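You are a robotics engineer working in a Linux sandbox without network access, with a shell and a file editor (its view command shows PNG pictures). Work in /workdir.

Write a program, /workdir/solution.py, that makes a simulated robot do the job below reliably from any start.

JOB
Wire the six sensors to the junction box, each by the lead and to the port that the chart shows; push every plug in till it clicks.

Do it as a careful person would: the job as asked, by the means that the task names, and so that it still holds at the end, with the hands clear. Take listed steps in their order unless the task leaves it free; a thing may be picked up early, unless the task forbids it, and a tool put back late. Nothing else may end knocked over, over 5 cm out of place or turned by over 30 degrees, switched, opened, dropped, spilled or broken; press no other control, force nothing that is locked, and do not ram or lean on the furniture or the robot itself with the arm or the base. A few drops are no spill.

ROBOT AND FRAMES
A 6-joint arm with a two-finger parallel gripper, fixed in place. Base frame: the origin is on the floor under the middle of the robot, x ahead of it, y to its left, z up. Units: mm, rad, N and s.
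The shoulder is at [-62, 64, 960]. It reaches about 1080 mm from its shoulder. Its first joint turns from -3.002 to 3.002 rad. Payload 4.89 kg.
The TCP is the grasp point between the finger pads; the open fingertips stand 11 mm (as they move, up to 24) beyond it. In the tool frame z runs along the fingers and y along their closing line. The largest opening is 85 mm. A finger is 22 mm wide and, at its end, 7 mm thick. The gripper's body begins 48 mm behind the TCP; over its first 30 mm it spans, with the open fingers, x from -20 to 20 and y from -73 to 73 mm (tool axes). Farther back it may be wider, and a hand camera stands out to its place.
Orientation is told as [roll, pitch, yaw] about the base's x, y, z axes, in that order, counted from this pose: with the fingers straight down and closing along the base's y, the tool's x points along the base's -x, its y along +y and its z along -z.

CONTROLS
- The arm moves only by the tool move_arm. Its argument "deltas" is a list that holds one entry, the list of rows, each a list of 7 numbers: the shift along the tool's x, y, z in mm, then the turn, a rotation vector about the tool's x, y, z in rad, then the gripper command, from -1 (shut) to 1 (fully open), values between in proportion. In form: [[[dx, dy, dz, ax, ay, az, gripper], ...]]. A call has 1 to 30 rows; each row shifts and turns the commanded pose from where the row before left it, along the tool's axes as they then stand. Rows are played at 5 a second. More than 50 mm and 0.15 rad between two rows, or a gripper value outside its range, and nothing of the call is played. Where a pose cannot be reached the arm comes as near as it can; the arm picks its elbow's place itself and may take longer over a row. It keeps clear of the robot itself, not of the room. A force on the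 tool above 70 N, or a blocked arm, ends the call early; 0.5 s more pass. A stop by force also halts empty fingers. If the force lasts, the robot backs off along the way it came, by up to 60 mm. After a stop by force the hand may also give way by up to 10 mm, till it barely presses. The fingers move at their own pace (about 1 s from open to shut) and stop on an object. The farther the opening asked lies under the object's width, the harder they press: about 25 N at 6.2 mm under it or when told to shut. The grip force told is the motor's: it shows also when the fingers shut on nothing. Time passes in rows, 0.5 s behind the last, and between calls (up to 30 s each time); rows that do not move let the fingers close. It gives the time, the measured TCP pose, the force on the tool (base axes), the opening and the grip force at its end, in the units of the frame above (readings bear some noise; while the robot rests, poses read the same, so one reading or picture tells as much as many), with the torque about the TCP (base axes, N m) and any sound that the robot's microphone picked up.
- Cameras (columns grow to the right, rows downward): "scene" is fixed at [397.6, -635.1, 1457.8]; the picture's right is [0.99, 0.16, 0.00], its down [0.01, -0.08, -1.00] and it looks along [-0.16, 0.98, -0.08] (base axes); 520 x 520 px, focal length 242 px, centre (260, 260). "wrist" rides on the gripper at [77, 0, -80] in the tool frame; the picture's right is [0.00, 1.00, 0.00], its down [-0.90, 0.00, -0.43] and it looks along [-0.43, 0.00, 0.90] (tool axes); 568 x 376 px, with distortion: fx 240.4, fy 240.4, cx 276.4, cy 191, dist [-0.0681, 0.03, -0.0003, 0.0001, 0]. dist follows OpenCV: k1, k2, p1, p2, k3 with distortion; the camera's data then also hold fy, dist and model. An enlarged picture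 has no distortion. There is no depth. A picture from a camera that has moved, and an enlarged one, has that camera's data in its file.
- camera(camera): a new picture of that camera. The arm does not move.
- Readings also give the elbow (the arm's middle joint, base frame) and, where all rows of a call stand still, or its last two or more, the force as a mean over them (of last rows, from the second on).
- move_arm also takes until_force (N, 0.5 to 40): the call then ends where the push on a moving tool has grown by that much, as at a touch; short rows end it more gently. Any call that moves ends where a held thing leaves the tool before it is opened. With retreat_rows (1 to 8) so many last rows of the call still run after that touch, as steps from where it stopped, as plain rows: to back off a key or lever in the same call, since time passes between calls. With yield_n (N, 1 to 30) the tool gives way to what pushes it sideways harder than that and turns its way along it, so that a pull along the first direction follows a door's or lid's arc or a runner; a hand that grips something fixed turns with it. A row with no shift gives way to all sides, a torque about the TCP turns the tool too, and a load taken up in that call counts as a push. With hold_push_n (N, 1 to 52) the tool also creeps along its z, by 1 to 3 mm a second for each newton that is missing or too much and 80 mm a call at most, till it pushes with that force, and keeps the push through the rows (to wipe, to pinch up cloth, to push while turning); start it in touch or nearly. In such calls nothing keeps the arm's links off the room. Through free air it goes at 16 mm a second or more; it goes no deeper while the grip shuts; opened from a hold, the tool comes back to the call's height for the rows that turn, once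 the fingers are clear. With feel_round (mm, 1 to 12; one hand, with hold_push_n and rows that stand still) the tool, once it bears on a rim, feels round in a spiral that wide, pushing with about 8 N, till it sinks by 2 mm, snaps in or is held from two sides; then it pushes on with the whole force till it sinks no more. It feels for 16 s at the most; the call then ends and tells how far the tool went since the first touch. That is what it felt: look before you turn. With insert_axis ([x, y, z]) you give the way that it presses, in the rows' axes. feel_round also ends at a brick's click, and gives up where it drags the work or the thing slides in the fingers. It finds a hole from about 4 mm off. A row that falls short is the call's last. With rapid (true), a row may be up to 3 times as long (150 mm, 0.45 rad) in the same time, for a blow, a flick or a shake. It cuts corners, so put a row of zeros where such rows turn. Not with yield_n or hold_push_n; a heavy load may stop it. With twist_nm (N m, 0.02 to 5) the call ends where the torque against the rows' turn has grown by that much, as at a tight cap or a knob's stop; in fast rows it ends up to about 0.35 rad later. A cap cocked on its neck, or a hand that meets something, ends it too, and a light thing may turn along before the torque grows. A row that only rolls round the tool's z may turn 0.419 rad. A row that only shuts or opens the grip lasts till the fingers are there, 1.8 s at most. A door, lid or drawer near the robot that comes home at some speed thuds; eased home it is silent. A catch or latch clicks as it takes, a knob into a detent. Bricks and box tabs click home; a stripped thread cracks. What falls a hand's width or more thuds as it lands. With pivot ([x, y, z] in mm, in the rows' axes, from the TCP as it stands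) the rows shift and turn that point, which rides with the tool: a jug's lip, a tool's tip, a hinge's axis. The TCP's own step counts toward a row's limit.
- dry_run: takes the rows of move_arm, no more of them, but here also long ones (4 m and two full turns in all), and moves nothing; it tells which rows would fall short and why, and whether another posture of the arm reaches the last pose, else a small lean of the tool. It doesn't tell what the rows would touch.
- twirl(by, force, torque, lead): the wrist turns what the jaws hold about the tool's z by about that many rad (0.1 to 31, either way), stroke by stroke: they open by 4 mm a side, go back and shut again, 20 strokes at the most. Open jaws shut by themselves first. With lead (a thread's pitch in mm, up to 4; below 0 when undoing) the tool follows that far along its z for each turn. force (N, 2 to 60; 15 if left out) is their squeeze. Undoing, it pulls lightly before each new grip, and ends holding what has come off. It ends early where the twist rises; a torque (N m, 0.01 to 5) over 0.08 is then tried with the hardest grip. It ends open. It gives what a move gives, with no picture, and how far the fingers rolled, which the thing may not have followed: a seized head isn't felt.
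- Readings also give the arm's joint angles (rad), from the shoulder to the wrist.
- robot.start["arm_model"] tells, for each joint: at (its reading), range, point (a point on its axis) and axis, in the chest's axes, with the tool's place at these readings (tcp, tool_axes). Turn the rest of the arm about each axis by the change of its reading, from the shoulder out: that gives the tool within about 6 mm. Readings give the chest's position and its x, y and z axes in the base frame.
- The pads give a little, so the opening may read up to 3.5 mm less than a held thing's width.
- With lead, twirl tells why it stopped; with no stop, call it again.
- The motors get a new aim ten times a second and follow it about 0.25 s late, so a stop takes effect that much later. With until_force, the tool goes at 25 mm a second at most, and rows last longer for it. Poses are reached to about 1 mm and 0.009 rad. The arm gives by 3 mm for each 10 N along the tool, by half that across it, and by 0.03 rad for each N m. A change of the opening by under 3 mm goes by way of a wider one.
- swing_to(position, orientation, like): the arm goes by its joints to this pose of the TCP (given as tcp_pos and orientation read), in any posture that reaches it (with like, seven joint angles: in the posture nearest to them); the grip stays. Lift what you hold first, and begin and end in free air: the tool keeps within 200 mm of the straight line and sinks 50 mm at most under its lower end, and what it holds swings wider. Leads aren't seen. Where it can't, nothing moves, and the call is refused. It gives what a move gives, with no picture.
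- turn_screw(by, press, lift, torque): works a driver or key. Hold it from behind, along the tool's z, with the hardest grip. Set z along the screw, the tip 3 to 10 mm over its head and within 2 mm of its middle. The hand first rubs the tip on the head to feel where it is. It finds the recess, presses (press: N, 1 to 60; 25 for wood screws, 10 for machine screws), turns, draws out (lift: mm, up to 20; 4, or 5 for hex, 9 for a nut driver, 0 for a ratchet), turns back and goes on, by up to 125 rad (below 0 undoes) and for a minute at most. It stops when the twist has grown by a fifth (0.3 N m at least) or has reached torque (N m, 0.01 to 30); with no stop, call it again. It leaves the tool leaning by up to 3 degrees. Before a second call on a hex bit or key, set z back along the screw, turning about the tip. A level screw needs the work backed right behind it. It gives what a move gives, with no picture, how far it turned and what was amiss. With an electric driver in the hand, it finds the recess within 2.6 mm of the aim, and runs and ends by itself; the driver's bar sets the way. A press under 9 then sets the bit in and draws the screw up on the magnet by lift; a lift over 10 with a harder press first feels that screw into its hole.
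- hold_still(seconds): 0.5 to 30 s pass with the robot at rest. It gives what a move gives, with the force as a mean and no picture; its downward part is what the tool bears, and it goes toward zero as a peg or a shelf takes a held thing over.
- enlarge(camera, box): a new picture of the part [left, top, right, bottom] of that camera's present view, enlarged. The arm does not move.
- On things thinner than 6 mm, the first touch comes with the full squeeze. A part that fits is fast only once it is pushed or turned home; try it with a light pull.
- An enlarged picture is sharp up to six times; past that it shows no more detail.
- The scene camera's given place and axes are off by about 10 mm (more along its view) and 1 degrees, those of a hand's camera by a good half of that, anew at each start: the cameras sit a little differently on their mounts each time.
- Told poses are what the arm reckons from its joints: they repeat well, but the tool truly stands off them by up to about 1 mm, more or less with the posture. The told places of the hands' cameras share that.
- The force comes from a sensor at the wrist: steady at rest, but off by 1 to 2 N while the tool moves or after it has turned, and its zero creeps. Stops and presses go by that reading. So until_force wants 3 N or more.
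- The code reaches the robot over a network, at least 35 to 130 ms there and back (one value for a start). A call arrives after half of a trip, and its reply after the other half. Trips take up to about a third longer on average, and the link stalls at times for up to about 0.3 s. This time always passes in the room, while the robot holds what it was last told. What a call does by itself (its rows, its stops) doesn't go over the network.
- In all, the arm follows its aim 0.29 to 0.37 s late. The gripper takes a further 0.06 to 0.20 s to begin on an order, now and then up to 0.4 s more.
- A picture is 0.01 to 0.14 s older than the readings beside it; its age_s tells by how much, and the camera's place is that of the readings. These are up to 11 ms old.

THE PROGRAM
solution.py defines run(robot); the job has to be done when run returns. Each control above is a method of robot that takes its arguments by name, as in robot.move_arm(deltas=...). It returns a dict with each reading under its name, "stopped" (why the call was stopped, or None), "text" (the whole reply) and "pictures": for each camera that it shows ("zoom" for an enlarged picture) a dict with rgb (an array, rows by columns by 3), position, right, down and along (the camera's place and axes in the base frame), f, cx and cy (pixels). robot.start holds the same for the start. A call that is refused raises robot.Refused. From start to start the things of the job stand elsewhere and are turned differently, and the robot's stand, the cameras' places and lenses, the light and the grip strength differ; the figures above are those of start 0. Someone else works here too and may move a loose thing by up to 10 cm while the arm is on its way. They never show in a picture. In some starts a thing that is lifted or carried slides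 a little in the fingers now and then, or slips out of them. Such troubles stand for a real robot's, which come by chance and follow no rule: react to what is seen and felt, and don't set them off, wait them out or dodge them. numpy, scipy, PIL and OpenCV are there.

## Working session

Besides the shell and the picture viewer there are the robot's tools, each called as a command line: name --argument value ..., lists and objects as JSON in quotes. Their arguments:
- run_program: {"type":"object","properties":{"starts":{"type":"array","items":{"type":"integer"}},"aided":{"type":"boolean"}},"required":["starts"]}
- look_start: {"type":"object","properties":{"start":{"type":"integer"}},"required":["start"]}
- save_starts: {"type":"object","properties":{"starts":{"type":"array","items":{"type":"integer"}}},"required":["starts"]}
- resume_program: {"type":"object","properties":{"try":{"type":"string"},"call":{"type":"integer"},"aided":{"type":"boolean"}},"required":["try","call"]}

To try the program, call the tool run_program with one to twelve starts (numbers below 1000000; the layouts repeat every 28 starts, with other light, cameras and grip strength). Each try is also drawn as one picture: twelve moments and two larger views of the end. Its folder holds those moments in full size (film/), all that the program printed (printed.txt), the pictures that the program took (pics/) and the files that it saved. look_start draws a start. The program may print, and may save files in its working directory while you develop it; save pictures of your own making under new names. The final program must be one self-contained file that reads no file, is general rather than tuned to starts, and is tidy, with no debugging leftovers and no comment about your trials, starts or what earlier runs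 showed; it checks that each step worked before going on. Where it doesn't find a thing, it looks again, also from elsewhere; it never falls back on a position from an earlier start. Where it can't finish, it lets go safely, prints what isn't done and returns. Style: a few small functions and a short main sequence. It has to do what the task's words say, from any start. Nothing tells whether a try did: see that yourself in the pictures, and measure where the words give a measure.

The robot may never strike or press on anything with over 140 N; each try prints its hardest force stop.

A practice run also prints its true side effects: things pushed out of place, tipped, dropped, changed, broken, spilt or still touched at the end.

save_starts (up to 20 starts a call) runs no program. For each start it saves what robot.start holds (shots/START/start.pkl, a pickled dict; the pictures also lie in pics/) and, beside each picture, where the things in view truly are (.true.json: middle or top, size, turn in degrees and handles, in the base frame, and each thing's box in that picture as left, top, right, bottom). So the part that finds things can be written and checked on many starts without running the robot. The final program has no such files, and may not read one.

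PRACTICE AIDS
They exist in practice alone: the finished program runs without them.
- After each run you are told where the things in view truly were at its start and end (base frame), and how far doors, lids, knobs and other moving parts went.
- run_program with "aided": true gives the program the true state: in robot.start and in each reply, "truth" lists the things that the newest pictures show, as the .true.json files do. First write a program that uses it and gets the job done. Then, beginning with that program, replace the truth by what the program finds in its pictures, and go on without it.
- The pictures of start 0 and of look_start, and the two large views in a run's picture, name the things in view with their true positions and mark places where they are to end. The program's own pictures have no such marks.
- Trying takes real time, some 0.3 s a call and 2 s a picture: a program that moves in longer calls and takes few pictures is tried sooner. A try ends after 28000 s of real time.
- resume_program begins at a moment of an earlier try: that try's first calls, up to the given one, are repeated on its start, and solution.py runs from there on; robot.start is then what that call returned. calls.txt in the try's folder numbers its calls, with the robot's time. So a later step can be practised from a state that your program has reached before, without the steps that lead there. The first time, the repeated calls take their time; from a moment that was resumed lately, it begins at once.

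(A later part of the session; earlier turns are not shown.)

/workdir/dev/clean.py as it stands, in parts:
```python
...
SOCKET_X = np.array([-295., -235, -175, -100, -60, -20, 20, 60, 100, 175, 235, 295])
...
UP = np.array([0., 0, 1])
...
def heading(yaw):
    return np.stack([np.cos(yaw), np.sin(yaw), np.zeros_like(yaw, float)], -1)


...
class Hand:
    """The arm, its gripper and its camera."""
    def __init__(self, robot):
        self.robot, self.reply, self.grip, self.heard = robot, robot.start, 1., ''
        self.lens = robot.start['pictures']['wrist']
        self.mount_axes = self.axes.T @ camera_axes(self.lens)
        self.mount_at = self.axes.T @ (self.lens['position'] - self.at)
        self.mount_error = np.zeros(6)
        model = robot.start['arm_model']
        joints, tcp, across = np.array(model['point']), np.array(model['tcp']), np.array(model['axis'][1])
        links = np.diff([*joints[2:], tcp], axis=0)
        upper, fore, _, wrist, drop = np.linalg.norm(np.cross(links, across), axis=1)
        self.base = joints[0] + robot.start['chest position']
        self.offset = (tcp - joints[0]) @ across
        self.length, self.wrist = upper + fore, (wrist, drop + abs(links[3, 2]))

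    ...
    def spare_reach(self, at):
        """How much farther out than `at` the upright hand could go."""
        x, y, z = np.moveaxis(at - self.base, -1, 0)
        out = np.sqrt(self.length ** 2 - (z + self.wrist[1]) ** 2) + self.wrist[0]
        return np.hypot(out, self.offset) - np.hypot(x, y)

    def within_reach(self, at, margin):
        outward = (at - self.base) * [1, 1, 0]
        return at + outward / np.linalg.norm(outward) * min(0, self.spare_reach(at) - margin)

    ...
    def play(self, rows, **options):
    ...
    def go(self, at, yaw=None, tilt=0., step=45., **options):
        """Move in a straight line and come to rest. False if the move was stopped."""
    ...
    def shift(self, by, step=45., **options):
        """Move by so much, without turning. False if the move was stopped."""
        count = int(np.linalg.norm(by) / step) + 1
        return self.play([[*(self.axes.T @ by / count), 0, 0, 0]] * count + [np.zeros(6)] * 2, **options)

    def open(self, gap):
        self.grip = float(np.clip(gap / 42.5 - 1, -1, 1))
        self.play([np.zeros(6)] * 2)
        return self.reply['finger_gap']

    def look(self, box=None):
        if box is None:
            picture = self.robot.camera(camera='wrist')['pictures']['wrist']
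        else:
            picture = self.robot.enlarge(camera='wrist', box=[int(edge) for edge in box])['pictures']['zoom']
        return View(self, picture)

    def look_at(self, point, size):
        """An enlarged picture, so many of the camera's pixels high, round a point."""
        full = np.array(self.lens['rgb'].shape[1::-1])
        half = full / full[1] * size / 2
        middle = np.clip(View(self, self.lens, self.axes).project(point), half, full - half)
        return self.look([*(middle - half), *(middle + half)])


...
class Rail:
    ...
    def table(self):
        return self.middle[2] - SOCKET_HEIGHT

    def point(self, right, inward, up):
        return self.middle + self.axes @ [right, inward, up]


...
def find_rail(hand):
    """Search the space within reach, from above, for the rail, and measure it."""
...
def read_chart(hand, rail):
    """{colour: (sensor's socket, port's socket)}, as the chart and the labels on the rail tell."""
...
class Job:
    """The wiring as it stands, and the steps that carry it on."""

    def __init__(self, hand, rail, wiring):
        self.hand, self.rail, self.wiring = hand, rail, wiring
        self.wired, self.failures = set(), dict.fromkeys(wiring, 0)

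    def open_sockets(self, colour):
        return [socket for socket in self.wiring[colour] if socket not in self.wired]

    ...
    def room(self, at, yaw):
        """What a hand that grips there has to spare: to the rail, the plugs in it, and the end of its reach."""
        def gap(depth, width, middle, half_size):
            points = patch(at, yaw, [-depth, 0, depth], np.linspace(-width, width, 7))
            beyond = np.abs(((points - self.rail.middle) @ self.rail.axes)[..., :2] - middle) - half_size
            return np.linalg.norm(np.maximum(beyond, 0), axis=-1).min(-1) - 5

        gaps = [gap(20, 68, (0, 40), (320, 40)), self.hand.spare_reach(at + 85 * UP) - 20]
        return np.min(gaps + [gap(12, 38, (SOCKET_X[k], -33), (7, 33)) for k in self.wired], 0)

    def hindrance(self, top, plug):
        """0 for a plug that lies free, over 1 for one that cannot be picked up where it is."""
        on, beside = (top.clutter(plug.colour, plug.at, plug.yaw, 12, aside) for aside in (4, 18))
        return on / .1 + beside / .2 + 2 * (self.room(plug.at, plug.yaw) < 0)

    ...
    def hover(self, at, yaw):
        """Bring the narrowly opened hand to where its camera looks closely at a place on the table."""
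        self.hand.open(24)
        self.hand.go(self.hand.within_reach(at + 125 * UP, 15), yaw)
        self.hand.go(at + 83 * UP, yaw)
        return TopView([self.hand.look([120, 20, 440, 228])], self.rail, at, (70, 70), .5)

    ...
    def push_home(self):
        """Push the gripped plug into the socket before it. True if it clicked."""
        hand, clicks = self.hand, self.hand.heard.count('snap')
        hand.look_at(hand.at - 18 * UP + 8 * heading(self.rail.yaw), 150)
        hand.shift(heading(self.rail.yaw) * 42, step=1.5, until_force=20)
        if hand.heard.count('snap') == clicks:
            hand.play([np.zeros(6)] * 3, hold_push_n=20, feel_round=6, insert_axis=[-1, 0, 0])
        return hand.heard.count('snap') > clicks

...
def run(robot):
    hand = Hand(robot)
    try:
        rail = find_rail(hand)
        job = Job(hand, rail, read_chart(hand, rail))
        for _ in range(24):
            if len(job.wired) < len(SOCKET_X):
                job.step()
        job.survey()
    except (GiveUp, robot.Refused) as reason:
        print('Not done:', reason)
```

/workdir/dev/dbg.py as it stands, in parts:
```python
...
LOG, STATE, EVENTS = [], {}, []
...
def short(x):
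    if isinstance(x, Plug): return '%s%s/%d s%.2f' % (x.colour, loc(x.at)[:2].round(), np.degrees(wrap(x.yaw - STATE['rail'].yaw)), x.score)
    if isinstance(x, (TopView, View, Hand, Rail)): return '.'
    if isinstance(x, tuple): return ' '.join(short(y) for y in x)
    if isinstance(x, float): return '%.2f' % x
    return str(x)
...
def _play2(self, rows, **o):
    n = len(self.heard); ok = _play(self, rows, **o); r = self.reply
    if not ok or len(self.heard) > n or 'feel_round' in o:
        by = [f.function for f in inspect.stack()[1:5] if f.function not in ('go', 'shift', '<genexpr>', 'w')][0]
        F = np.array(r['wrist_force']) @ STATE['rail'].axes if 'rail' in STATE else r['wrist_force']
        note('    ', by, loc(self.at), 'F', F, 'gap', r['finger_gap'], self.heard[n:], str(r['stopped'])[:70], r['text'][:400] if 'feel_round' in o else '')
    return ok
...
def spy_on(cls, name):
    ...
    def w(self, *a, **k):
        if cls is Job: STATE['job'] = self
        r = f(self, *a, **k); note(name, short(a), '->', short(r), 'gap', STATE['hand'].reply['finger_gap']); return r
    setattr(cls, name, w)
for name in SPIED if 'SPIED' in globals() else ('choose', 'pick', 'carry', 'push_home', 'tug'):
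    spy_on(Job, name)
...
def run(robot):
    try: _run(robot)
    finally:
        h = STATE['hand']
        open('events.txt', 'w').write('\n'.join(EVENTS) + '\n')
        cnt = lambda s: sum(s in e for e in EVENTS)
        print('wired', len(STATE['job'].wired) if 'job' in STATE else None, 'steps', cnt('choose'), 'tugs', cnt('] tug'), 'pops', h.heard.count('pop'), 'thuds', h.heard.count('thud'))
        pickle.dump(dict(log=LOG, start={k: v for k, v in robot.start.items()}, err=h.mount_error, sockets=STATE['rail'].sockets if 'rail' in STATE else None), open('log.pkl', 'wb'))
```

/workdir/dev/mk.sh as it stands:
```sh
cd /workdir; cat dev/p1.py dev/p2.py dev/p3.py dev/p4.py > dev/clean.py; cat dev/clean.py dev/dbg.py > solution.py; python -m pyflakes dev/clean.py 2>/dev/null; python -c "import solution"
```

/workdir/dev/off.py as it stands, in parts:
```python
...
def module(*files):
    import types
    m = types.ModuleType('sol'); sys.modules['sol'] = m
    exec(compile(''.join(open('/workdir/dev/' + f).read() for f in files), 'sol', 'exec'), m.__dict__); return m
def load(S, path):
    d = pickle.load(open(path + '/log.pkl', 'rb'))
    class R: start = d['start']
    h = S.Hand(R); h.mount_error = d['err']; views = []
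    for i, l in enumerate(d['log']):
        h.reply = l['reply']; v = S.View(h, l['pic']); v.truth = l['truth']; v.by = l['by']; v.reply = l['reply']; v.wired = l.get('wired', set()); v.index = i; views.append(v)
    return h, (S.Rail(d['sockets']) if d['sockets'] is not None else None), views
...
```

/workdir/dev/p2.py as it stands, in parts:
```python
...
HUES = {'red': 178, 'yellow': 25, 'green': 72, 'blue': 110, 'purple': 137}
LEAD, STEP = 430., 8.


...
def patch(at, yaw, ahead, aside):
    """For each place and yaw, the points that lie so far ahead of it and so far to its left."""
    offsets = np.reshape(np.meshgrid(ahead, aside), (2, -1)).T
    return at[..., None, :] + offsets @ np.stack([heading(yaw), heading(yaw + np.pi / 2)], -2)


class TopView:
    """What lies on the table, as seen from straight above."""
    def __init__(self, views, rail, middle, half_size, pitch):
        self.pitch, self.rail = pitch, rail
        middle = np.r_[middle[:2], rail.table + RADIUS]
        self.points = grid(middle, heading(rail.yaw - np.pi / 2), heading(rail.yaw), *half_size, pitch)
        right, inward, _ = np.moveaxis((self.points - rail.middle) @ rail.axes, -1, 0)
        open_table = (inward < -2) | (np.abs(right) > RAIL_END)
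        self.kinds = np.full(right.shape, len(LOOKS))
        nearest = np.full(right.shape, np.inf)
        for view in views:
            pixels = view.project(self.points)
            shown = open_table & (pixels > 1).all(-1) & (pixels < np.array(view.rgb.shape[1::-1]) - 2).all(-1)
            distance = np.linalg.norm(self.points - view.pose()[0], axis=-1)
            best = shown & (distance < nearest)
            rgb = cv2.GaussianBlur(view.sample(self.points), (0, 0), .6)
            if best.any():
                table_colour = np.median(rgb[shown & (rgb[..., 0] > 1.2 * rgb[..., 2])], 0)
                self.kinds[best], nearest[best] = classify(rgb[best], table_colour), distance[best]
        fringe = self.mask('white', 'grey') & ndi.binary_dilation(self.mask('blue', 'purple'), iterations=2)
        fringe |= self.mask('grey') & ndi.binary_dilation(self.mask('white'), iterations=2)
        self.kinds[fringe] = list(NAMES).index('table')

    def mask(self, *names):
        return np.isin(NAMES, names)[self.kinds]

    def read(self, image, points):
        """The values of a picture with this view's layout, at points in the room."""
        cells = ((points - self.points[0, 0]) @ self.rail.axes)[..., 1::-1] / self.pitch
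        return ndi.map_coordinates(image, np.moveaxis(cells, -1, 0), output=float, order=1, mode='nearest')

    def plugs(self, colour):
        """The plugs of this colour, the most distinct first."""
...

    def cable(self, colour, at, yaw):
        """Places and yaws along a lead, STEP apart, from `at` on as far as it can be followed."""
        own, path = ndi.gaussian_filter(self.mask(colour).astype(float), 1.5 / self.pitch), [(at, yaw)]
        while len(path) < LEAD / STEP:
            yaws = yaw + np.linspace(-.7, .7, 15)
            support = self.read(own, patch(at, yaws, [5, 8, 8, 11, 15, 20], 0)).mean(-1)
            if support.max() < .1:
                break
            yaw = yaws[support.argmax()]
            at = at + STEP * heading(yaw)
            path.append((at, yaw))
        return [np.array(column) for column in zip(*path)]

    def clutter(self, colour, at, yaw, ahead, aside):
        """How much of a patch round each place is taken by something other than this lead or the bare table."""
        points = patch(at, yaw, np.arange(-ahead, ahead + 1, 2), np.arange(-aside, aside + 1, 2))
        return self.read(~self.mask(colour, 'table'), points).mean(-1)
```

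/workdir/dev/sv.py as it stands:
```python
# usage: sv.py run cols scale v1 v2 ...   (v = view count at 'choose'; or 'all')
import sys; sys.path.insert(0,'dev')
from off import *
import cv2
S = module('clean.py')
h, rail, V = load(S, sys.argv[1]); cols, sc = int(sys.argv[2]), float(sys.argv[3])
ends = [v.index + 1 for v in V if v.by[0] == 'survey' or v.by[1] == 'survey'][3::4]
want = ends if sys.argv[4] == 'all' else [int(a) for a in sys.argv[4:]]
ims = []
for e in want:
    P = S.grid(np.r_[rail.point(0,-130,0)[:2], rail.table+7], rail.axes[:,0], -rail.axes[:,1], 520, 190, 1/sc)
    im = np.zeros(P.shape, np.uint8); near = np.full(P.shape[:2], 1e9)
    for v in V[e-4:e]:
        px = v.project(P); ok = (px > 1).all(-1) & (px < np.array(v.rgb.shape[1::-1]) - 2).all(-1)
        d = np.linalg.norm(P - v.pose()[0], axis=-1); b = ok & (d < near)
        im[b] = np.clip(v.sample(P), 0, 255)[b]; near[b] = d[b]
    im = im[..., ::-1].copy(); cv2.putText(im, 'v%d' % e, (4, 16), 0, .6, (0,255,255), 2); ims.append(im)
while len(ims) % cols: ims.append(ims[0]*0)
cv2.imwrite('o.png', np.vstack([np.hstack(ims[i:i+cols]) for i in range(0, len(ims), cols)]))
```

View /workdir/o.png

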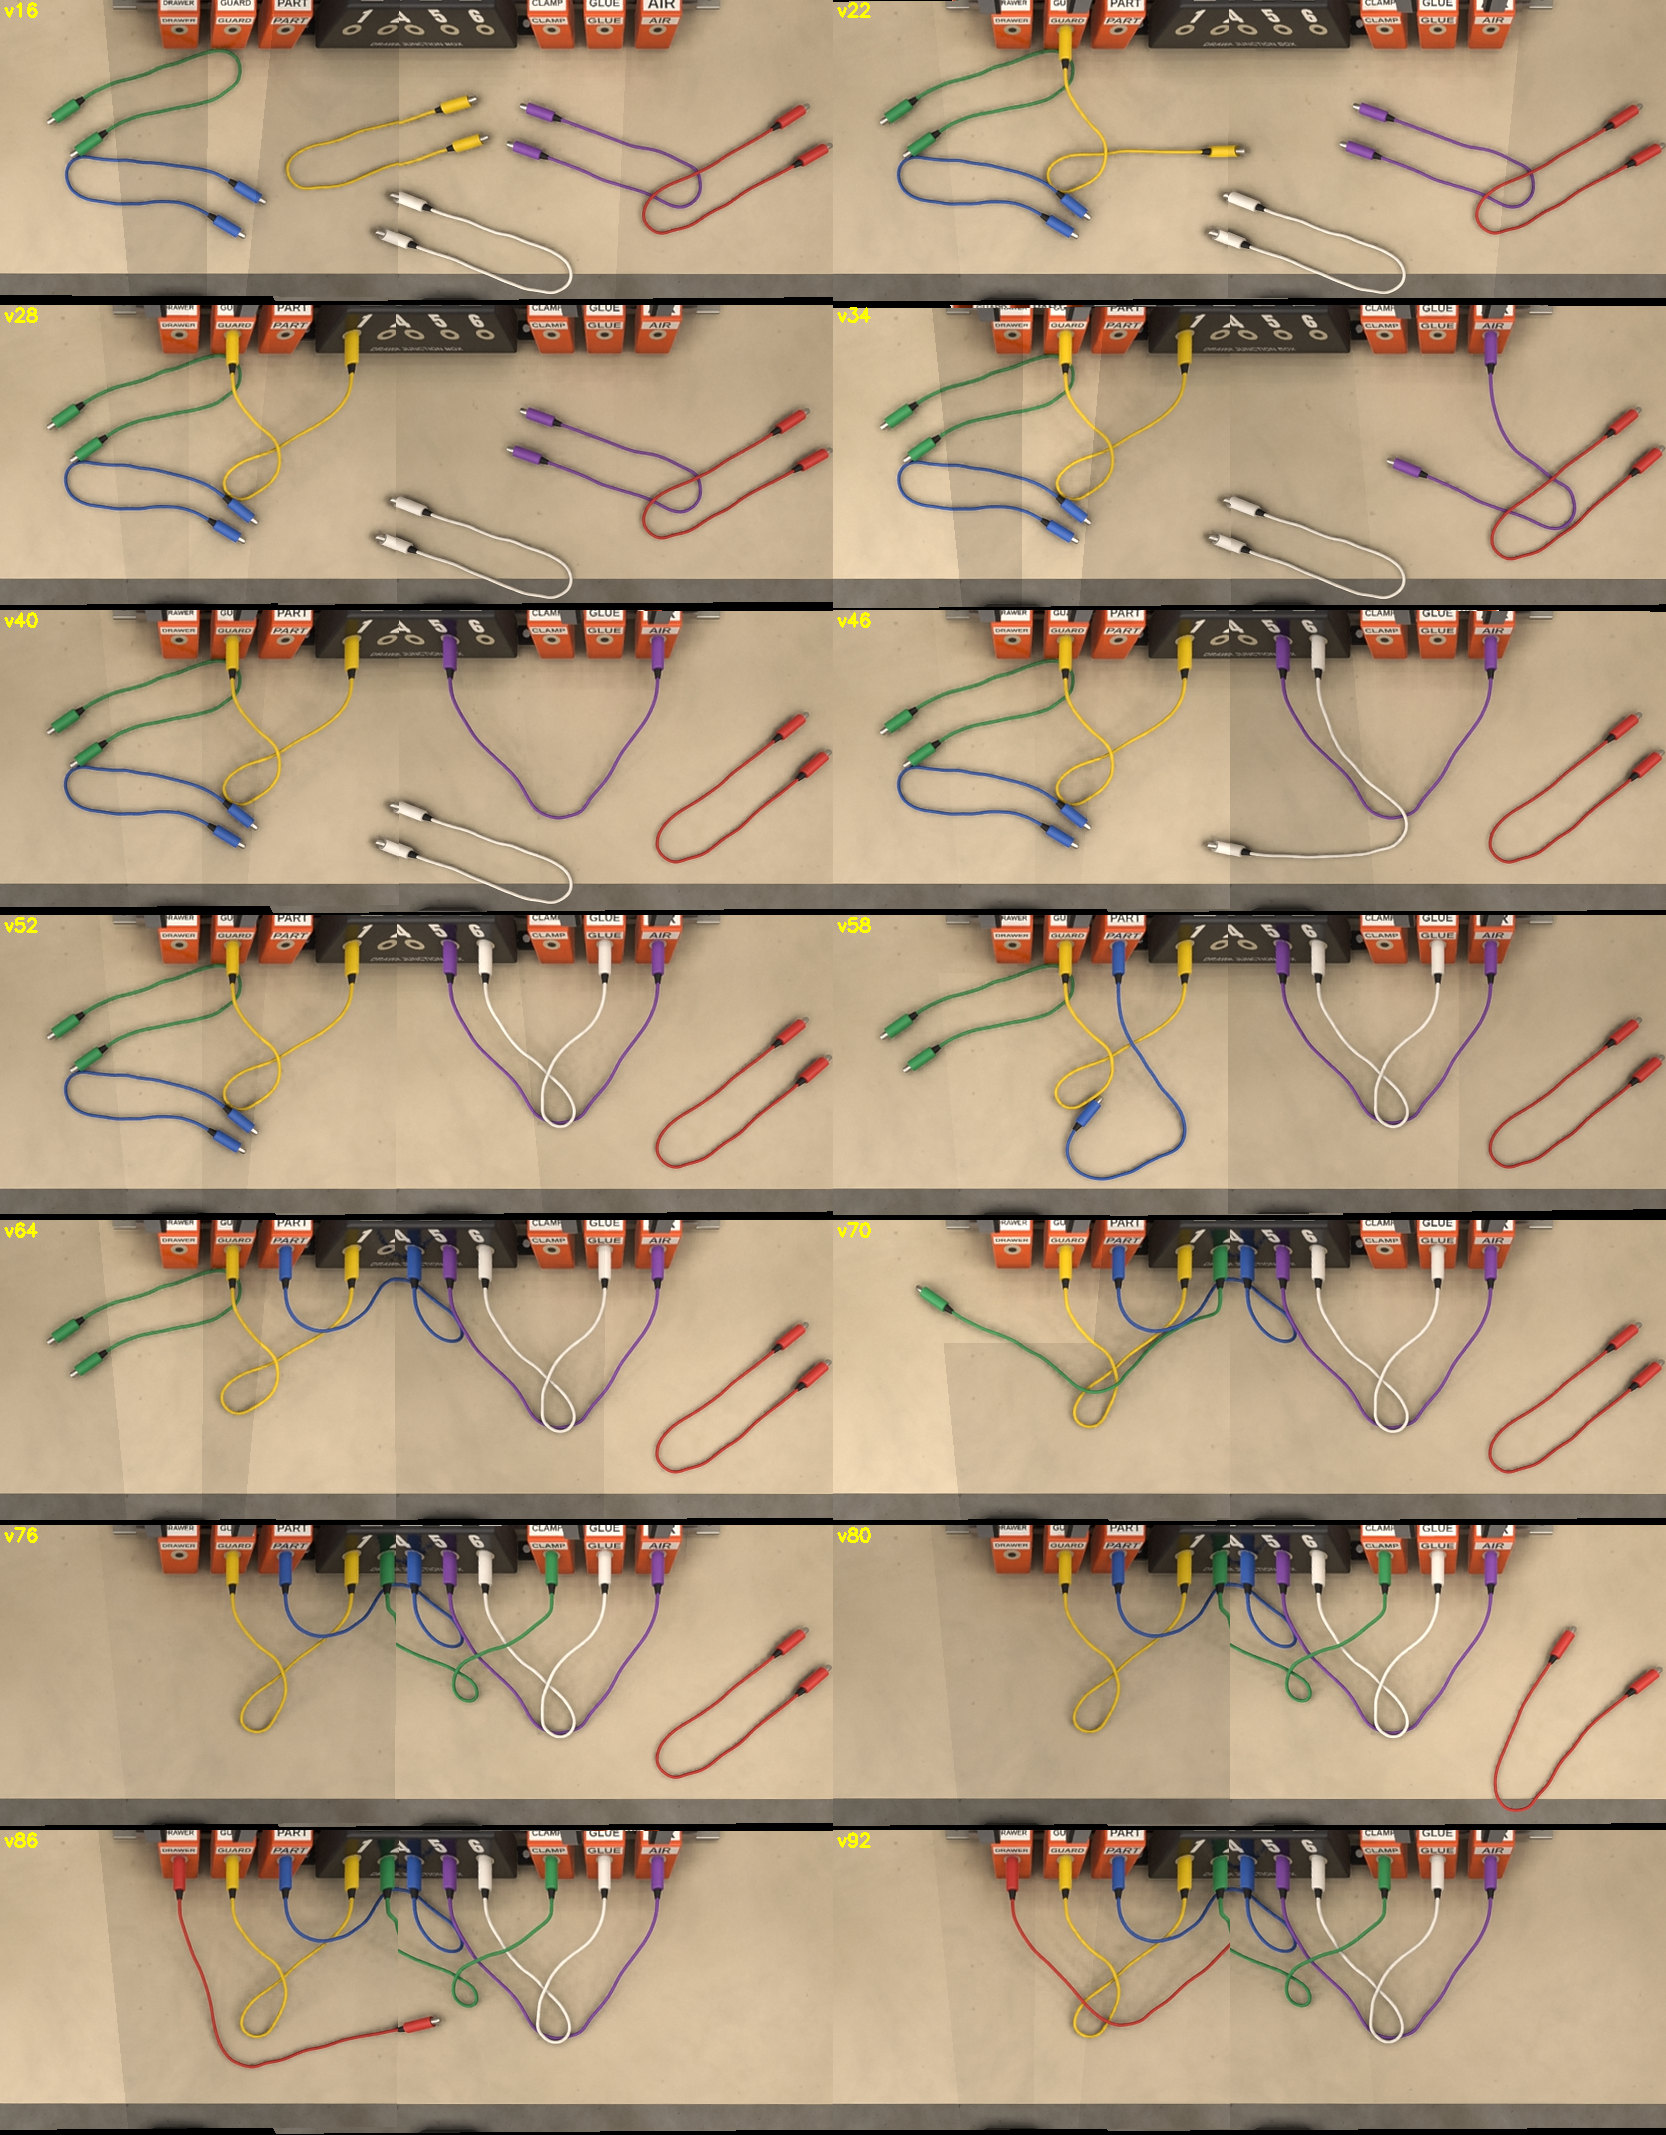

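```bash
cd /workdir && cp dev/p4.py dev/p4_tug.py && cp dev/p2.py dev/p2_tug.py
python - <<'E'
s = open('dev/p1.py').read()
s = s.replace("""        upper, fore, _, wrist, drop = np.linalg.norm(np.cross(links, across), axis=1)
""", """        upper, fore = np.linalg.norm(np.cross(links[:2], across), axis=1)
        wrist = np.cross(tcp - joints[4], across)
""").replace("self.length, self.wrist = upper + fore, (wrist, drop + abs(links[3, 2]))", "self.length, self.wrist = upper + fore, (abs(wrist[2]), np.hypot(*wrist[:2]))")
s = s.replace("links = np.diff([*joints[2:], tcp], axis=0)\n        upper, fore = np.linalg.norm(np.cross(links[:2], across), axis=1)", "upper, fore = np.linalg.norm(np.cross(np.diff(joints[2:5], axis=0), across), axis=1)")
open('dev/p1.py','w').write(s)
s = open('dev/p2.py').read()
a = s.index("    def cable(self"); b = s.index("    def clutter(self")
s = s[:a] + s[b:]
s = s.replace("LEAD, STEP = 430., 8.\n", "HANG = 500.\n")
s = s.replace("self.pitch, self.rail = pitch, rail", "self.views, self.rail, self.pitch = views, rail, pitch")
open('dev/p2.py','w').write(s)
E
cat > dev/p4.py <<'E'


class Job:
    """The wiring as it stands, and the steps that carry it on."""

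    def __init__(self, hand, rail, wiring):
        self.hand, self.rail, self.wiring = hand, rail, wiring
        self.wired, self.failures = set(), dict.fromkeys(wiring, 0)
        self.top = None

    def open_sockets(self, colour):
        return [socket for socket in self.wiring[colour] if socket not in self.wired]

    def survey(self):
        hand, rail, views = self.hand, self.rail, []
        for right in sorted((-280, 240), key=lambda x: np.linalg.norm(rail.point(x, 0, 0) - hand.at)):
            hand.go(hand.within_reach(rail.point(right, -130, 280), 10), rail.yaw)
            views += [hand.look([0, 0, 300, 228]), hand.look([268, 0, 568, 228])]
        self.top = TopView(views, rail, rail.point(0, -120, 0), (640, 220), 1.4)

    def room(self, at, yaw):
        """What a hand that grips there has to spare: to the rail, the plugs in it, and the end of its reach."""
        def gap(depth, width, middle, half_size):
            points = patch(at, yaw, [-depth, 0, depth], np.linspace(-width, width, 7))
            beyond = np.abs(((points - self.rail.middle) @ self.rail.axes)[..., :2] - middle) - half_size
            return np.linalg.norm(np.maximum(beyond, 0), axis=-1).min(-1) - 5

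        gaps = [gap(20, 68, (0, 40), (320, 40)), self.hand.spare_reach(at + 85 * UP) - 12]
        return np.min(gaps + [gap(12, 38, (SOCKET_X[k], -33), (7, 33)) for k in self.wired], 0)

    def hindrance(self, top, plug):
        """0 for a plug that lies free, over 1 for one that cannot be picked up where it is."""
        on, beside = (top.clutter(plug.colour, plug.at, plug.yaw, 12, aside) for aside in (4, 18))
        return on / .1 + beside / .2 + 2 * (self.room(plug.at, plug.yaw) < 0)

    def buried(self, colour):
        """The area of other loose leads that this one will hang over once it is wired."""
        right, inward, _ = self.top.local
        first, second = SOCKET_X[list(self.wiring[colour])]
        loop = np.abs(right - (first + second) / 2) < abs(first - second) / 2 * (1 + inward / 300) + 30
        loose = [other for other in self.wiring if other != colour and self.open_sockets(other)]
        return (self.top.mask(*loose) & loop & (inward > -240)).sum() * self.top.pitch ** 2

    def choose(self):
        """The lead to go on with, and the plug by which it can be picked up (None if by neither)."""
        options = []
        for colour in filter(self.open_sockets, self.wiring):
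            count = len(self.open_sockets(colour))
            cost = 5000 * count + 2000 * self.failures[colour] + self.buried(colour)
            options.append((cost + 1000, colour, None))
            for plug in self.top.plugs(colour)[:count]:
                hindrance = self.hindrance(self.top, plug)
                if hindrance < 1 and self.failures[colour] % 3 < 2:
                    options.append((cost + 700 * hindrance - min(self.room(plug.at, plug.yaw), 30), colour, plug))
        return min(options, key=lambda option: option[0])[1:]

    def free_spot(self, colour, allowed):
        """(how free, where) for the best of the allowed places to lay down a plug that hangs from the hand."""
        top = self.top
        right, inward, _ = top.local
        space = ndi.distance_transform_edt(top.mask(colour, 'table')) * top.pitch
        merit = ndi.gaussian_filter(np.minimum(space, 50), 15 / top.pitch) - np.abs(inward + 170) / 20
        merit[~allowed | (inward > -120) | (inward < -225) | (np.abs(right) > 450)] = -np.inf
        merit[self.hand.spare_reach(top.points + HANG * UP) < -30] = -np.inf
        best = np.unravel_index(merit.argmax(), merit.shape)
        return merit[best], top.points[best]

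    def plan_first(self, colour):
        """The socket for a lead's first plug, and the place for its other end to wait."""
        plans = []
        for socket, second in self.wiring[colour], self.wiring[colour][::-1]:
            beyond = (self.top.local[0] - SOCKET_X[socket]) * np.sign(second - socket)
            plans.append((*self.free_spot(colour, (beyond > 220) & (beyond < 350)), socket))
        return max(plans, key=lambda plan: plan[0])[:0:-1]

    def hover(self, at, yaw):
        """Bring the narrowly opened hand to where its camera looks closely at a place on the table."""
        self.hand.open(24)
        self.hand.go(self.hand.within_reach(at + 125 * UP, 5), yaw)
        self.hand.go(at + 83 * UP, yaw)
        return TopView([self.hand.look([120, 20, 440, 228])], self.rail, at, (70, 70), .5)

    def pick(self, plug):
        """Grip a plug on the table. Gives how far its axis lies below the TCP, or None."""
        hand = self.hand
        near = self.hover(plug.at, plug.yaw)
        seen = [other for other in near.plugs(plug.colour) if np.linalg.norm(other.at - plug.at) < 15]
        if not seen or self.hindrance(near, seen[0]) > 1.2:
            return None
        plug = seen[0]
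        depth = 18 if self.hindrance(near, plug) < .1 else 22.5
        hand.go(plug.at + 50 * UP, plug.yaw)
        hand.go(plug.at + depth * UP, plug.yaw, step=3, until_force=5)
        depth = hand.at[2] - plug.at[2]
        return depth if depth < 24.5 and 12 < hand.open(0) < 15 else None

    def unplug(self, socket):
        """Grip the plug in a socket and draw it out. Gives how far its axis lies below the TCP, or None."""
        hand, rail = self.hand, self.rail
        at = rail.sockets[socket] + rail.axes @ [0, -17, 18]
        hand.open(24)
        hand.go(at + 90 * UP, rail.yaw)
        if not (hand.go(at, rail.yaw, step=4, until_force=6) and 12 < hand.open(0) < 15):
            return None
        self.wired.discard(socket)
        hand.shift(-50 * heading(rail.yaw), step=3, until_force=25)
        return 18

    def carry(self, places, least_gap=11):
        """Take what is gripped through these places. False if it is lost or its lead is caught."""
        hand = self.hand
        return all(hand.go(hand.within_reach(at, 5), self.rail.yaw, until_force=8)
                   and hand.reply['finger_gap'] > least_gap for at in places)

    def laying(self, spot, end):
        """The hand's way to lift a whole lead clear, set its hanging end on the spot and come down at `end`."""
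        high = spot + 60 * heading(self.rail.yaw) + HANG * UP
        return [high, high + (end - high) * [.3, .3, .1], high + (end - high) * [.7, .7, .45], end]

    def push_home(self):
        """Push the gripped plug into the socket before it. True if it clicked."""
        hand, clicks = self.hand, self.hand.heard.count('snap')
        hand.look_at(hand.at - 18 * UP + 8 * heading(self.rail.yaw), 150)
        hand.shift(heading(self.rail.yaw) * 42, step=1.5, until_force=20)
        if hand.heard.count('snap') == clicks:
            hand.play([np.zeros(6)] * 3, hold_push_n=20, feel_round=6, insert_axis=[-1, 0, 0])
        return hand.heard.count('snap') > clicks

    def lay_down(self, colour):
        """Put what is still gripped on a free place near by."""
        hand, rail = self.hand, self.rail
        inward = (hand.at - rail.middle) @ heading(rail.yaw)
        hand.shift(heading(rail.yaw) * min(0, -70 - inward), until_force=25)
        _, spot = self.free_spot(colour, np.linalg.norm((self.top.points - hand.at)[..., :2], axis=-1) < 150)
        hand.go(spot + 70 * UP, rail.yaw, until_force=10)
        hand.go(hand.at * [1, 1, 0] + (spot[2] + 24) * UP, rail.yaw, until_force=6)

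    def let_go(self):
        self.hand.open(22)
        self.hand.shift(70 * UP)

    def wire(self, colour, depth):
        """Take the gripped plug to one of its lead's open sockets and push it in. True if it is in."""
        hand, rail, sockets = self.hand, self.rail, self.open_sockets(colour)
        socket, spot = self.plan_first(colour) if len(sockets) == 2 else (sockets[0], None)
        above, front = (rail.sockets[socket] + rail.axes @ place for place in ([0, -110, 55], [0, -48, depth]))
        way = [above] if spot is None else self.laying(spot, above)
        if hand.shift(70 * UP, until_force=8) and self.carry(way + [front, front]) and self.push_home():
            self.wired.add(socket)
        elif hand.reply['finger_gap'] > 11:
            self.lay_down(colour)
        return socket in self.wired

    def cable_hold(self, colour):
        """(place, yaw) to grip a lead by its bare cable, near a plug if that can be; None if there is none."""
        top = self.top
        points = top.points[top.mask(colour)][::3]
        at, yaw = np.repeat(points, 12, 0), np.tile(self.rail.yaw + np.linspace(-1.45, 1.45, 12), len(points))
        cable = top.read(top.mask(colour), patch(at, yaw, np.linspace(-12, 12, 9), 0)).mean(-1)
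        bare = top.read(top.mask('table'), patch(at, yaw, np.linspace(-14, 14, 8), [-15, -11, -7, 7, 11, 15])).mean(-1)
        merit = np.where(self.room(at, yaw) > 0, cable + 3 * bare, 0)
        if not merit.size or merit.max() < 3.2:
            return None
        for plug in top.plugs(colour)[:1]:
            merit -= np.linalg.norm(at - plug.at, axis=1) / 1000
        return at[merit.argmax()], yaw[merit.argmax()]

    def lay_out(self, colour):
        """Lift a loose lead by its cable and lay it where its plugs are free."""
        hand, hold = self.hand, self.cable_hold(colour)
        if hold is None:
            return False
        at, yaw = hold
        _, end = self.free_spot(colour, np.abs(self.top.local[0]) < 400)
        _, spot = self.free_spot(colour, np.abs(np.linalg.norm(self.top.points - end, axis=-1) - 300) < 60)
        self.hover(at, yaw)
        hand.go(at + 16 * UP, yaw, step=3, until_force=4)
        return (1 < hand.open(0) < 6 and hand.shift(70 * UP, until_force=8)
                and self.carry(self.laying(spot, end + 35 * UP), least_gap=1))

    def step(self):
        self.survey()
        colour, plug = self.choose()
        plugged = set(self.wiring[colour]) & self.wired
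        if plug or plugged:
            depth = self.pick(plug) if plug else self.unplug(*plugged)
            self.failures[colour] += not (depth and self.wire(colour, depth)) or not plug
        else:
            self.failures[colour] += not self.lay_out(colour) or self.failures[colour] % 3 == 2
        self.let_go()


def run(robot):
    hand = Hand(robot)
    try:
        rail = find_rail(hand)
        job = Job(hand, rail, read_chart(hand, rail))
        for _ in range(20):
            if len(job.wired) < len(SOCKET_X):
                job.step()
        job.survey()
    except (GiveUp, robot.Refused) as reason:
        print('Not done:', reason)
E
python - <<'E'
s = open('/workdir/dev/p2.py').read()
s = s.replace("        right, inward, _ = np.moveaxis((self.points - rail.middle) @ rail.axes, -1, 0)\n", "        self.local = right, inward, _ = np.moveaxis((self.points - rail.middle) @ rail.axes, -1, 0)\n")
open('/workdir/dev/p2.py','w').write(s)
s = open('/workdir/dev/dbg.py').read()
s = s.replace("('choose', 'pick', 'carry', 'push_home', 'tug')", "('choose', 'pick', 'unplug', 'plan_first', 'wire', 'lay_out')")
s = s.replace("    if isinstance(x, float)", "    if isinstance(x, np.ndarray) and x.shape == (3,): return str(loc(x)[:2].round())\n    if isinstance(x, float)")
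s = s.replace("'tugs', cnt('] tug')", "'lay', cnt('] lay_out'), 'unplug', cnt('] unplug'), 'feel', cnt('FEEL')")
s = s.replace("str(r['stopped'])[:70], r['text'][:400] if 'feel_round' in o else '')", "str(r['stopped'])[:60].replace('the force on the tool changed by as', 'F'), 'FEEL ' + r['text'][r['text'].find('the tool went'):][:200].replace('\\n', ' ') if 'feel_round' in o else '')")
s = s.replace("    if not ok or len", "    if 'until_force' in o and ok: STATE['F'] = max(STATE.get('F', 0), np.linalg.norm(r['wrist_force']))\n    if not ok or len")
s = s.replace("'gap', STATE['hand'].reply['finger_gap']); return r", "'gap', STATE['hand'].reply['finger_gap'], 'Fmax %.1f' % STATE.pop('F', 0)); return r")
open('/workdir/dev/dbg.py','w').write(s)
E
sh dev/mk.sh; cat > dev/c3.py <<'E'
import sys; sys.path.insert(0,'dev')
from off import *
import time
S = module('clean.py')
W = {'red': (0, 5), 'yellow': (1, 3), 'blue': (2, 6), 'green': (9, 4), 'white': (10, 8), 'purple': (11, 7)}
for p in ['runs/008_start0','runs/008_start11','runs/008_start12']:
    h, rail, V = load(S, p)
    loc = lambda p: ((p - rail.middle) @ rail.axes)[:2].round()
    t=time.time()
    job = S.Job(h, rail, W)
    job.top = S.TopView(V[12:16], rail, rail.point(0,-120,0), (640,220), 1.4)
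    print(h.wrist, job.choose()[0], time.time()-t)
    for c in W:
        k, sp = job.plan_first(c); at, yaw = job.cable_hold(c)
        print(' ', c, round(job.buried(c)), k, loc(sp), loc(at), round(yaw - rail.yaw, 2))
E
python dev/c3.py
```

```text
(np.float64(100.23628000000004), np.float64(241.9032704658918)) purple 1.1951055526733398
  red 2309 5 [-241. -120.] [ 441. -164.] -1.19
  yellow 798 1 [ -14. -120.] [  25. -131.] -1.19
  blue 1911 2 [ 173. -197.] [-275. -200.] 1.19
  green 3544 4 [ 218. -218.] [-391.  -49.] -1.19
  white 1415 10 [-114. -224.] [  -6. -193.] 1.19
  purple 357 11 [  74. -171.] [ 180. -143.] 1.19
(np.float64(99.84544000000002), np.float64(242.10495815722896)) white 1.2569880485534668
  red 3910 5 [-370. -148.] [ 425. -208.] 1.45
  yellow 1523 3 [-450. -169.] [-69. -92.] -1.19
  blue 3448 6 [-329. -150.] [-228. -253.] -1.45
  green 4112 9 [ -45. -214.] [-282.  -82.] 1.45
  white 1241 10 [  14. -197.] [  33. -137.] 1.19
  purple 2070 11 [  -3. -204.] [ 234. -120.] 1.45
(np.float64(100.0314), np.float64(242.00109625751696)) white 1.1762092113494873
  red 2775 5 [-370. -164.] [ 346. -214.] -1.19
  yellow 872 3 [-450. -171.] [  -9. -154.] -1.45
  blue 1686 6 [-329. -144.] [-333. -229.] -1.19
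  green 2274 4 [ 161. -157.] [-346.  -59.] -1.45
  white 343 10 [ -24. -221.] [  81. -263.] 1.45
  purple 506 11 [ -55. -222.] [ 290. -109.] 1.45
```

run_program --starts '[0,11,1,2]' --aided true

```text
start 0: the program ran to its end; ended at 1111 s after 389 calls; force stops 0; side effects: none; picture: runs/010_start0/film.png
truly, at the start (base frame, mm): red sensor lead middle [689.0, 557.0, 744.0]; red sensor plug middle [814.0, 598.0, 747.0], turned -60.0 degrees; red sensor plug middle [786.0, 645.0, 747.0], turned -57.0 degrees; yellow sensor lead middle [253.0, 600.0, 743.0]; yellow sensor plug middle [370.0, 661.0, 747.0], turned -74.0 degrees; blue sensor lead middle [-25.0, 565.0, 743.0]; blue sensor plug middle [83.0, 510.0, 747.0], turned 59.0 degrees; blue sensor plug middle [109.0, 552.0, 747.0], turned -122.0 degrees; green sensor lead middle [13.0, 685.0, 743.0]; white sensor lead middle [425.0, 471.0, 742.0]; white sensor plug middle [295.0, 493.0, 747.0], turned 69.0 degrees; white sensor plug middle [313.0, 540.0, 747.0], turned 69.0 degrees; purple sensor lead middle [589.0, 585.0, 743.0]; purple sensor plug middle [459.0, 604.0, 747.0], turned -110.0 degrees
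truly, at the end (base frame, mm): red sensor lead middle [168.0, 610.0, 780.0]; red sensor plug middle [300.0, 716.0, 785.0], turned 0.0 degrees; red sensor plug middle [25.0, 716.0, 785.0], turned -172.0 degrees; yellow sensor lead middle [150.0, 605.0, 760.0]; yellow sensor plug middle [85.0, 716.0, 785.0], turned -141.0 degrees; yellow sensor plug middle [220.0, 716.0, 785.0], turned -179.0 degrees; blue sensor lead middle [223.0, 610.0, 770.0]; blue sensor plug middle [145.0, 715.0, 786.0], turned -9.0 degrees; blue sensor plug middle [340.0, 716.0, 785.0], turned -109.0 degrees; green sensor lead middle [371.0, 605.0, 761.0]; green sensor plug middle [260.0, 716.0, 785.0], turned 3.0 degrees; green sensor plug middle [495.0, 716.0, 785.0], turned 178.0 degrees; white sensor lead middle [484.0, 594.0, 759.0]; white sensor plug middle [420.0, 716.0, 784.0], turned 13.0 degrees; white sensor plug middle [555.0, 716.0, 785.0], turned 1.0 degrees; purple sensor lead middle [499.0, 625.0, 762.0]
wired 12 steps 16 lay 1 unplug 2 feel 1 pops 2 thuds 0

start 11: the program ran to its end; ended at 1002 s after 349 calls; force stops 0; side effects: none; picture: runs/010_start11/film.png
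truly, at the start (base frame, mm): red sensor lead middle [703.0, 459.0, 743.0]; red sensor plug middle [836.0, 421.0, 747.0], turned 85.0 degrees; red sensor plug middle [822.0, 467.0, 747.0], turned 20.0 degrees; yellow sensor lead middle [319.0, 519.0, 743.0]; yellow sensor plug middle [449.0, 541.0, 747.0], turned 111.0 degrees; yellow sensor plug middle [432.0, 588.0, 747.0], turned -69.0 degrees; blue sensor lead middle [51.0, 391.0, 743.0]; blue sensor plug middle [183.0, 385.0, 747.0], turned 99.0 degrees; blue sensor plug middle [175.0, 434.0, 747.0], turned 100.0 degrees; green sensor lead middle [177.0, 565.0, 743.0]; green sensor plug middle [46.0, 555.0, 747.0], turned -97.0 degrees; green sensor plug middle [51.0, 605.0, 747.0], turned -97.0 degrees; white sensor lead middle [445.0, 506.0, 745.0]; white sensor plug middle [318.0, 514.0, 747.0], turned -97.0 degrees; white sensor plug middle [325.0, 566.0, 747.0], turned -97.0 degrees; purple sensor lead middle [690.0, 522.0, 744.0]
truly, at the end (base frame, mm): red sensor lead middle [219.0, 511.0, 769.0]; red sensor plug middle [350.0, 616.0, 785.0], turned 1.0 degrees; yellow sensor lead middle [206.0, 506.0, 759.0]; yellow sensor plug middle [135.0, 616.0, 785.0], turned 47.0 degrees; yellow sensor plug middle [270.0, 616.0, 785.0], turned 180.0 degrees; blue sensor lead middle [277.0, 506.0, 774.0]; blue sensor plug middle [195.0, 616.0, 785.0], turned 0.0 degrees; blue sensor plug middle [390.0, 616.0, 785.0], turned 3.0 degrees; green sensor lead middle [424.0, 526.0, 765.0]; green sensor plug middle [545.0, 616.0, 786.0], turned -128.0 degrees; green sensor plug middle [310.0, 616.0, 785.0], turned -152.0 degrees; white sensor lead middle [541.0, 505.0, 763.0]; white sensor plug middle [605.0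, 616.0, 785.0], turned -72.0 degrees; white sensor plug middle [470.0, 616.0, 785.0], turned -179.0 degrees; purple sensor lead middle [555.0, 506.0, 770.0]; purple sensor plug middle [665.0, 616.0, 785.0], turned 0.0 degrees
wired 12 steps 14 lay 1 unplug 0 feel 2 pops 0 thuds 0

start 1: the program ran to its end; ended at 1131 s after 391 calls; force stops 0; side effects: none; picture: runs/010_start1/film.png
truly, at the start (base frame, mm): red sensor lead middle [724.0, 615.0, 743.0]; red sensor plug middle [847.0, 569.0, 747.0], turned 81.0 degrees; red sensor plug middle [855.0, 618.0, 747.0], turned 81.0 degrees; yellow sensor lead middle [298.0, 576.0, 743.0]; yellow sensor plug middle [420.0, 526.0, 747.0], turned -102.0 degrees; yellow sensor plug middle [429.0, 575.0, 747.0], turned -102.0 degrees; blue sensor lead middle [15.0, 584.0, 743.0]; blue sensor plug middle [145.0, 569.0, 747.0], turned 95.0 degrees; blue sensor plug middle [142.0, 618.0, 747.0], turned 95.0 degrees; green sensor lead middle [95.0, 581.0, 743.0]; white sensor lead middle [464.0, 414.0, 742.0]; white sensor plug middle [334.0, 430.0, 747.0], turned 71.0 degrees; white sensor plug middle [350.0, 478.0, 747.0], turned 71.0 degrees; purple sensor lead middle [701.0, 478.0, 743.0]; purple sensor plug middle [585.0, 539.0, 747.0], turned -129.0 degrees; purple sensor plug middle [616.0, 579.0, 747.0], turned -129.0 degrees
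truly, at the end (base frame, mm): red sensor lead middle [217.0, 564.0, 767.0]; red sensor plug middle [350.0, 666.0, 785.0], turned 0.0 degrees; red sensor plug middle [75.0, 666.0, 785.0], turned -180.0 degrees; yellow sensor lead middle [202.0, 544.0, 755.0]; yellow sensor plug middle [270.0, 666.0, 784.0], turned -94.0 degrees; yellow sensor plug middle [135.0, 665.0, 784.0], turned -139.0 degrees; blue sensor lead middle [289.0, 549.0, 760.0]; blue sensor plug middle [390.0, 666.0, 785.0], turned 1.0 degrees; blue sensor plug middle [195.0, 666.0, 785.0], turned -179.0 degrees; green sensor lead middle [426.0, 573.0, 766.0]; green sensor plug middle [545.0, 666.0, 785.0], turned 140.0 degrees; green sensor plug middle [310.0, 666.0, 785.0], turned -179.0 degrees; white sensor lead middle [536.0, 543.0, 760.0]; white sensor plug middle [470.0, 666.0, 785.0], turned 0.0 degrees; white sensor plug middle [605.0, 666.0, 785.0], turned 0.0 degrees; purple sensor lead middle [544.0, 554.0, 762.0]
wired 12 steps 16 lay 1 unplug 1 feel 2 pops 1 thuds 0

start 2: the program ran to its end; ended at 1574 s after 497 calls; force stops 0; side effects: none; picture: runs/010_start2/film.png
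truly, at the start (base frame, mm): red sensor lead middle [734.0, 523.0, 743.0]; red sensor plug middle [839.0, 471.0, 747.0], turned -90.0 degrees; red sensor plug middle [876.0, 514.0, 747.0], turned 18.0 degrees; yellow sensor lead middle [282.0, 567.0, 744.0]; yellow sensor plug middle [428.0, 560.0, 747.0], turned 100.0 degrees; yellow sensor plug middle [379.0, 657.0, 747.0], turned 114.0 degrees; blue sensor lead middle [114.0, 510.0, 743.0]; green sensor lead middle [212.0, 550.0, 744.0]; white sensor lead middle [457.0, 451.0, 743.0]; white sensor plug middle [326.0, 453.0, 747.0], turned -103.0 degrees; white sensor plug middle [336.0, 502.0, 747.0], turned -102.0 degrees; purple sensor lead middle [721.0, 542.0, 744.0]; purple sensor plug middle [590.0, 514.0, 747.0], turned -3.0 degrees; purple sensor plug middle [595.0, 582.0, 747.0], turned -87.0 degrees
truly, at the end (base frame, mm): red sensor lead middle [258.0, 563.0, 768.0]; red sensor plug middle [125.0, 666.0, 785.0], turned -1.0 degrees; red sensor plug middle [400.0, 666.0, 785.0], turned 180.0 degrees; yellow sensor lead middle [253.0, 550.0, 762.0]; yellow sensor plug middle [320.0, 666.0, 785.0], turned -178.0 degrees; yellow sensor plug middle [185.0, 666.0, 785.0], turned 0.0 degrees; blue sensor lead middle [343.0, 565.0, 762.0]; blue sensor plug middle [245.0, 666.0, 785.0], turned -1.0 degrees; blue sensor plug middle [440.0, 666.0, 785.0], turned 179.0 degrees; green sensor lead middle [472.0, 581.0, 766.0]; green sensor plug middle [595.0, 666.0, 785.0], turned -5.0 degrees; green sensor plug middle [360.0, 666.0, 785.0], turned 180.0 degrees; white sensor lead middle [582.0, 550.0, 761.0]; white sensor plug middle [654.0, 663.0, 786.0], turned -164.0 degrees; white sensor plug middle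 [521.0, 663.0, 785.0], turned -12.0 degrees; purple sensor lead middle [633.0, 538.0, 755.0]
wired 10 steps 20 lay 4 unplug 0 feel 5 pops 0 thuds 0
```

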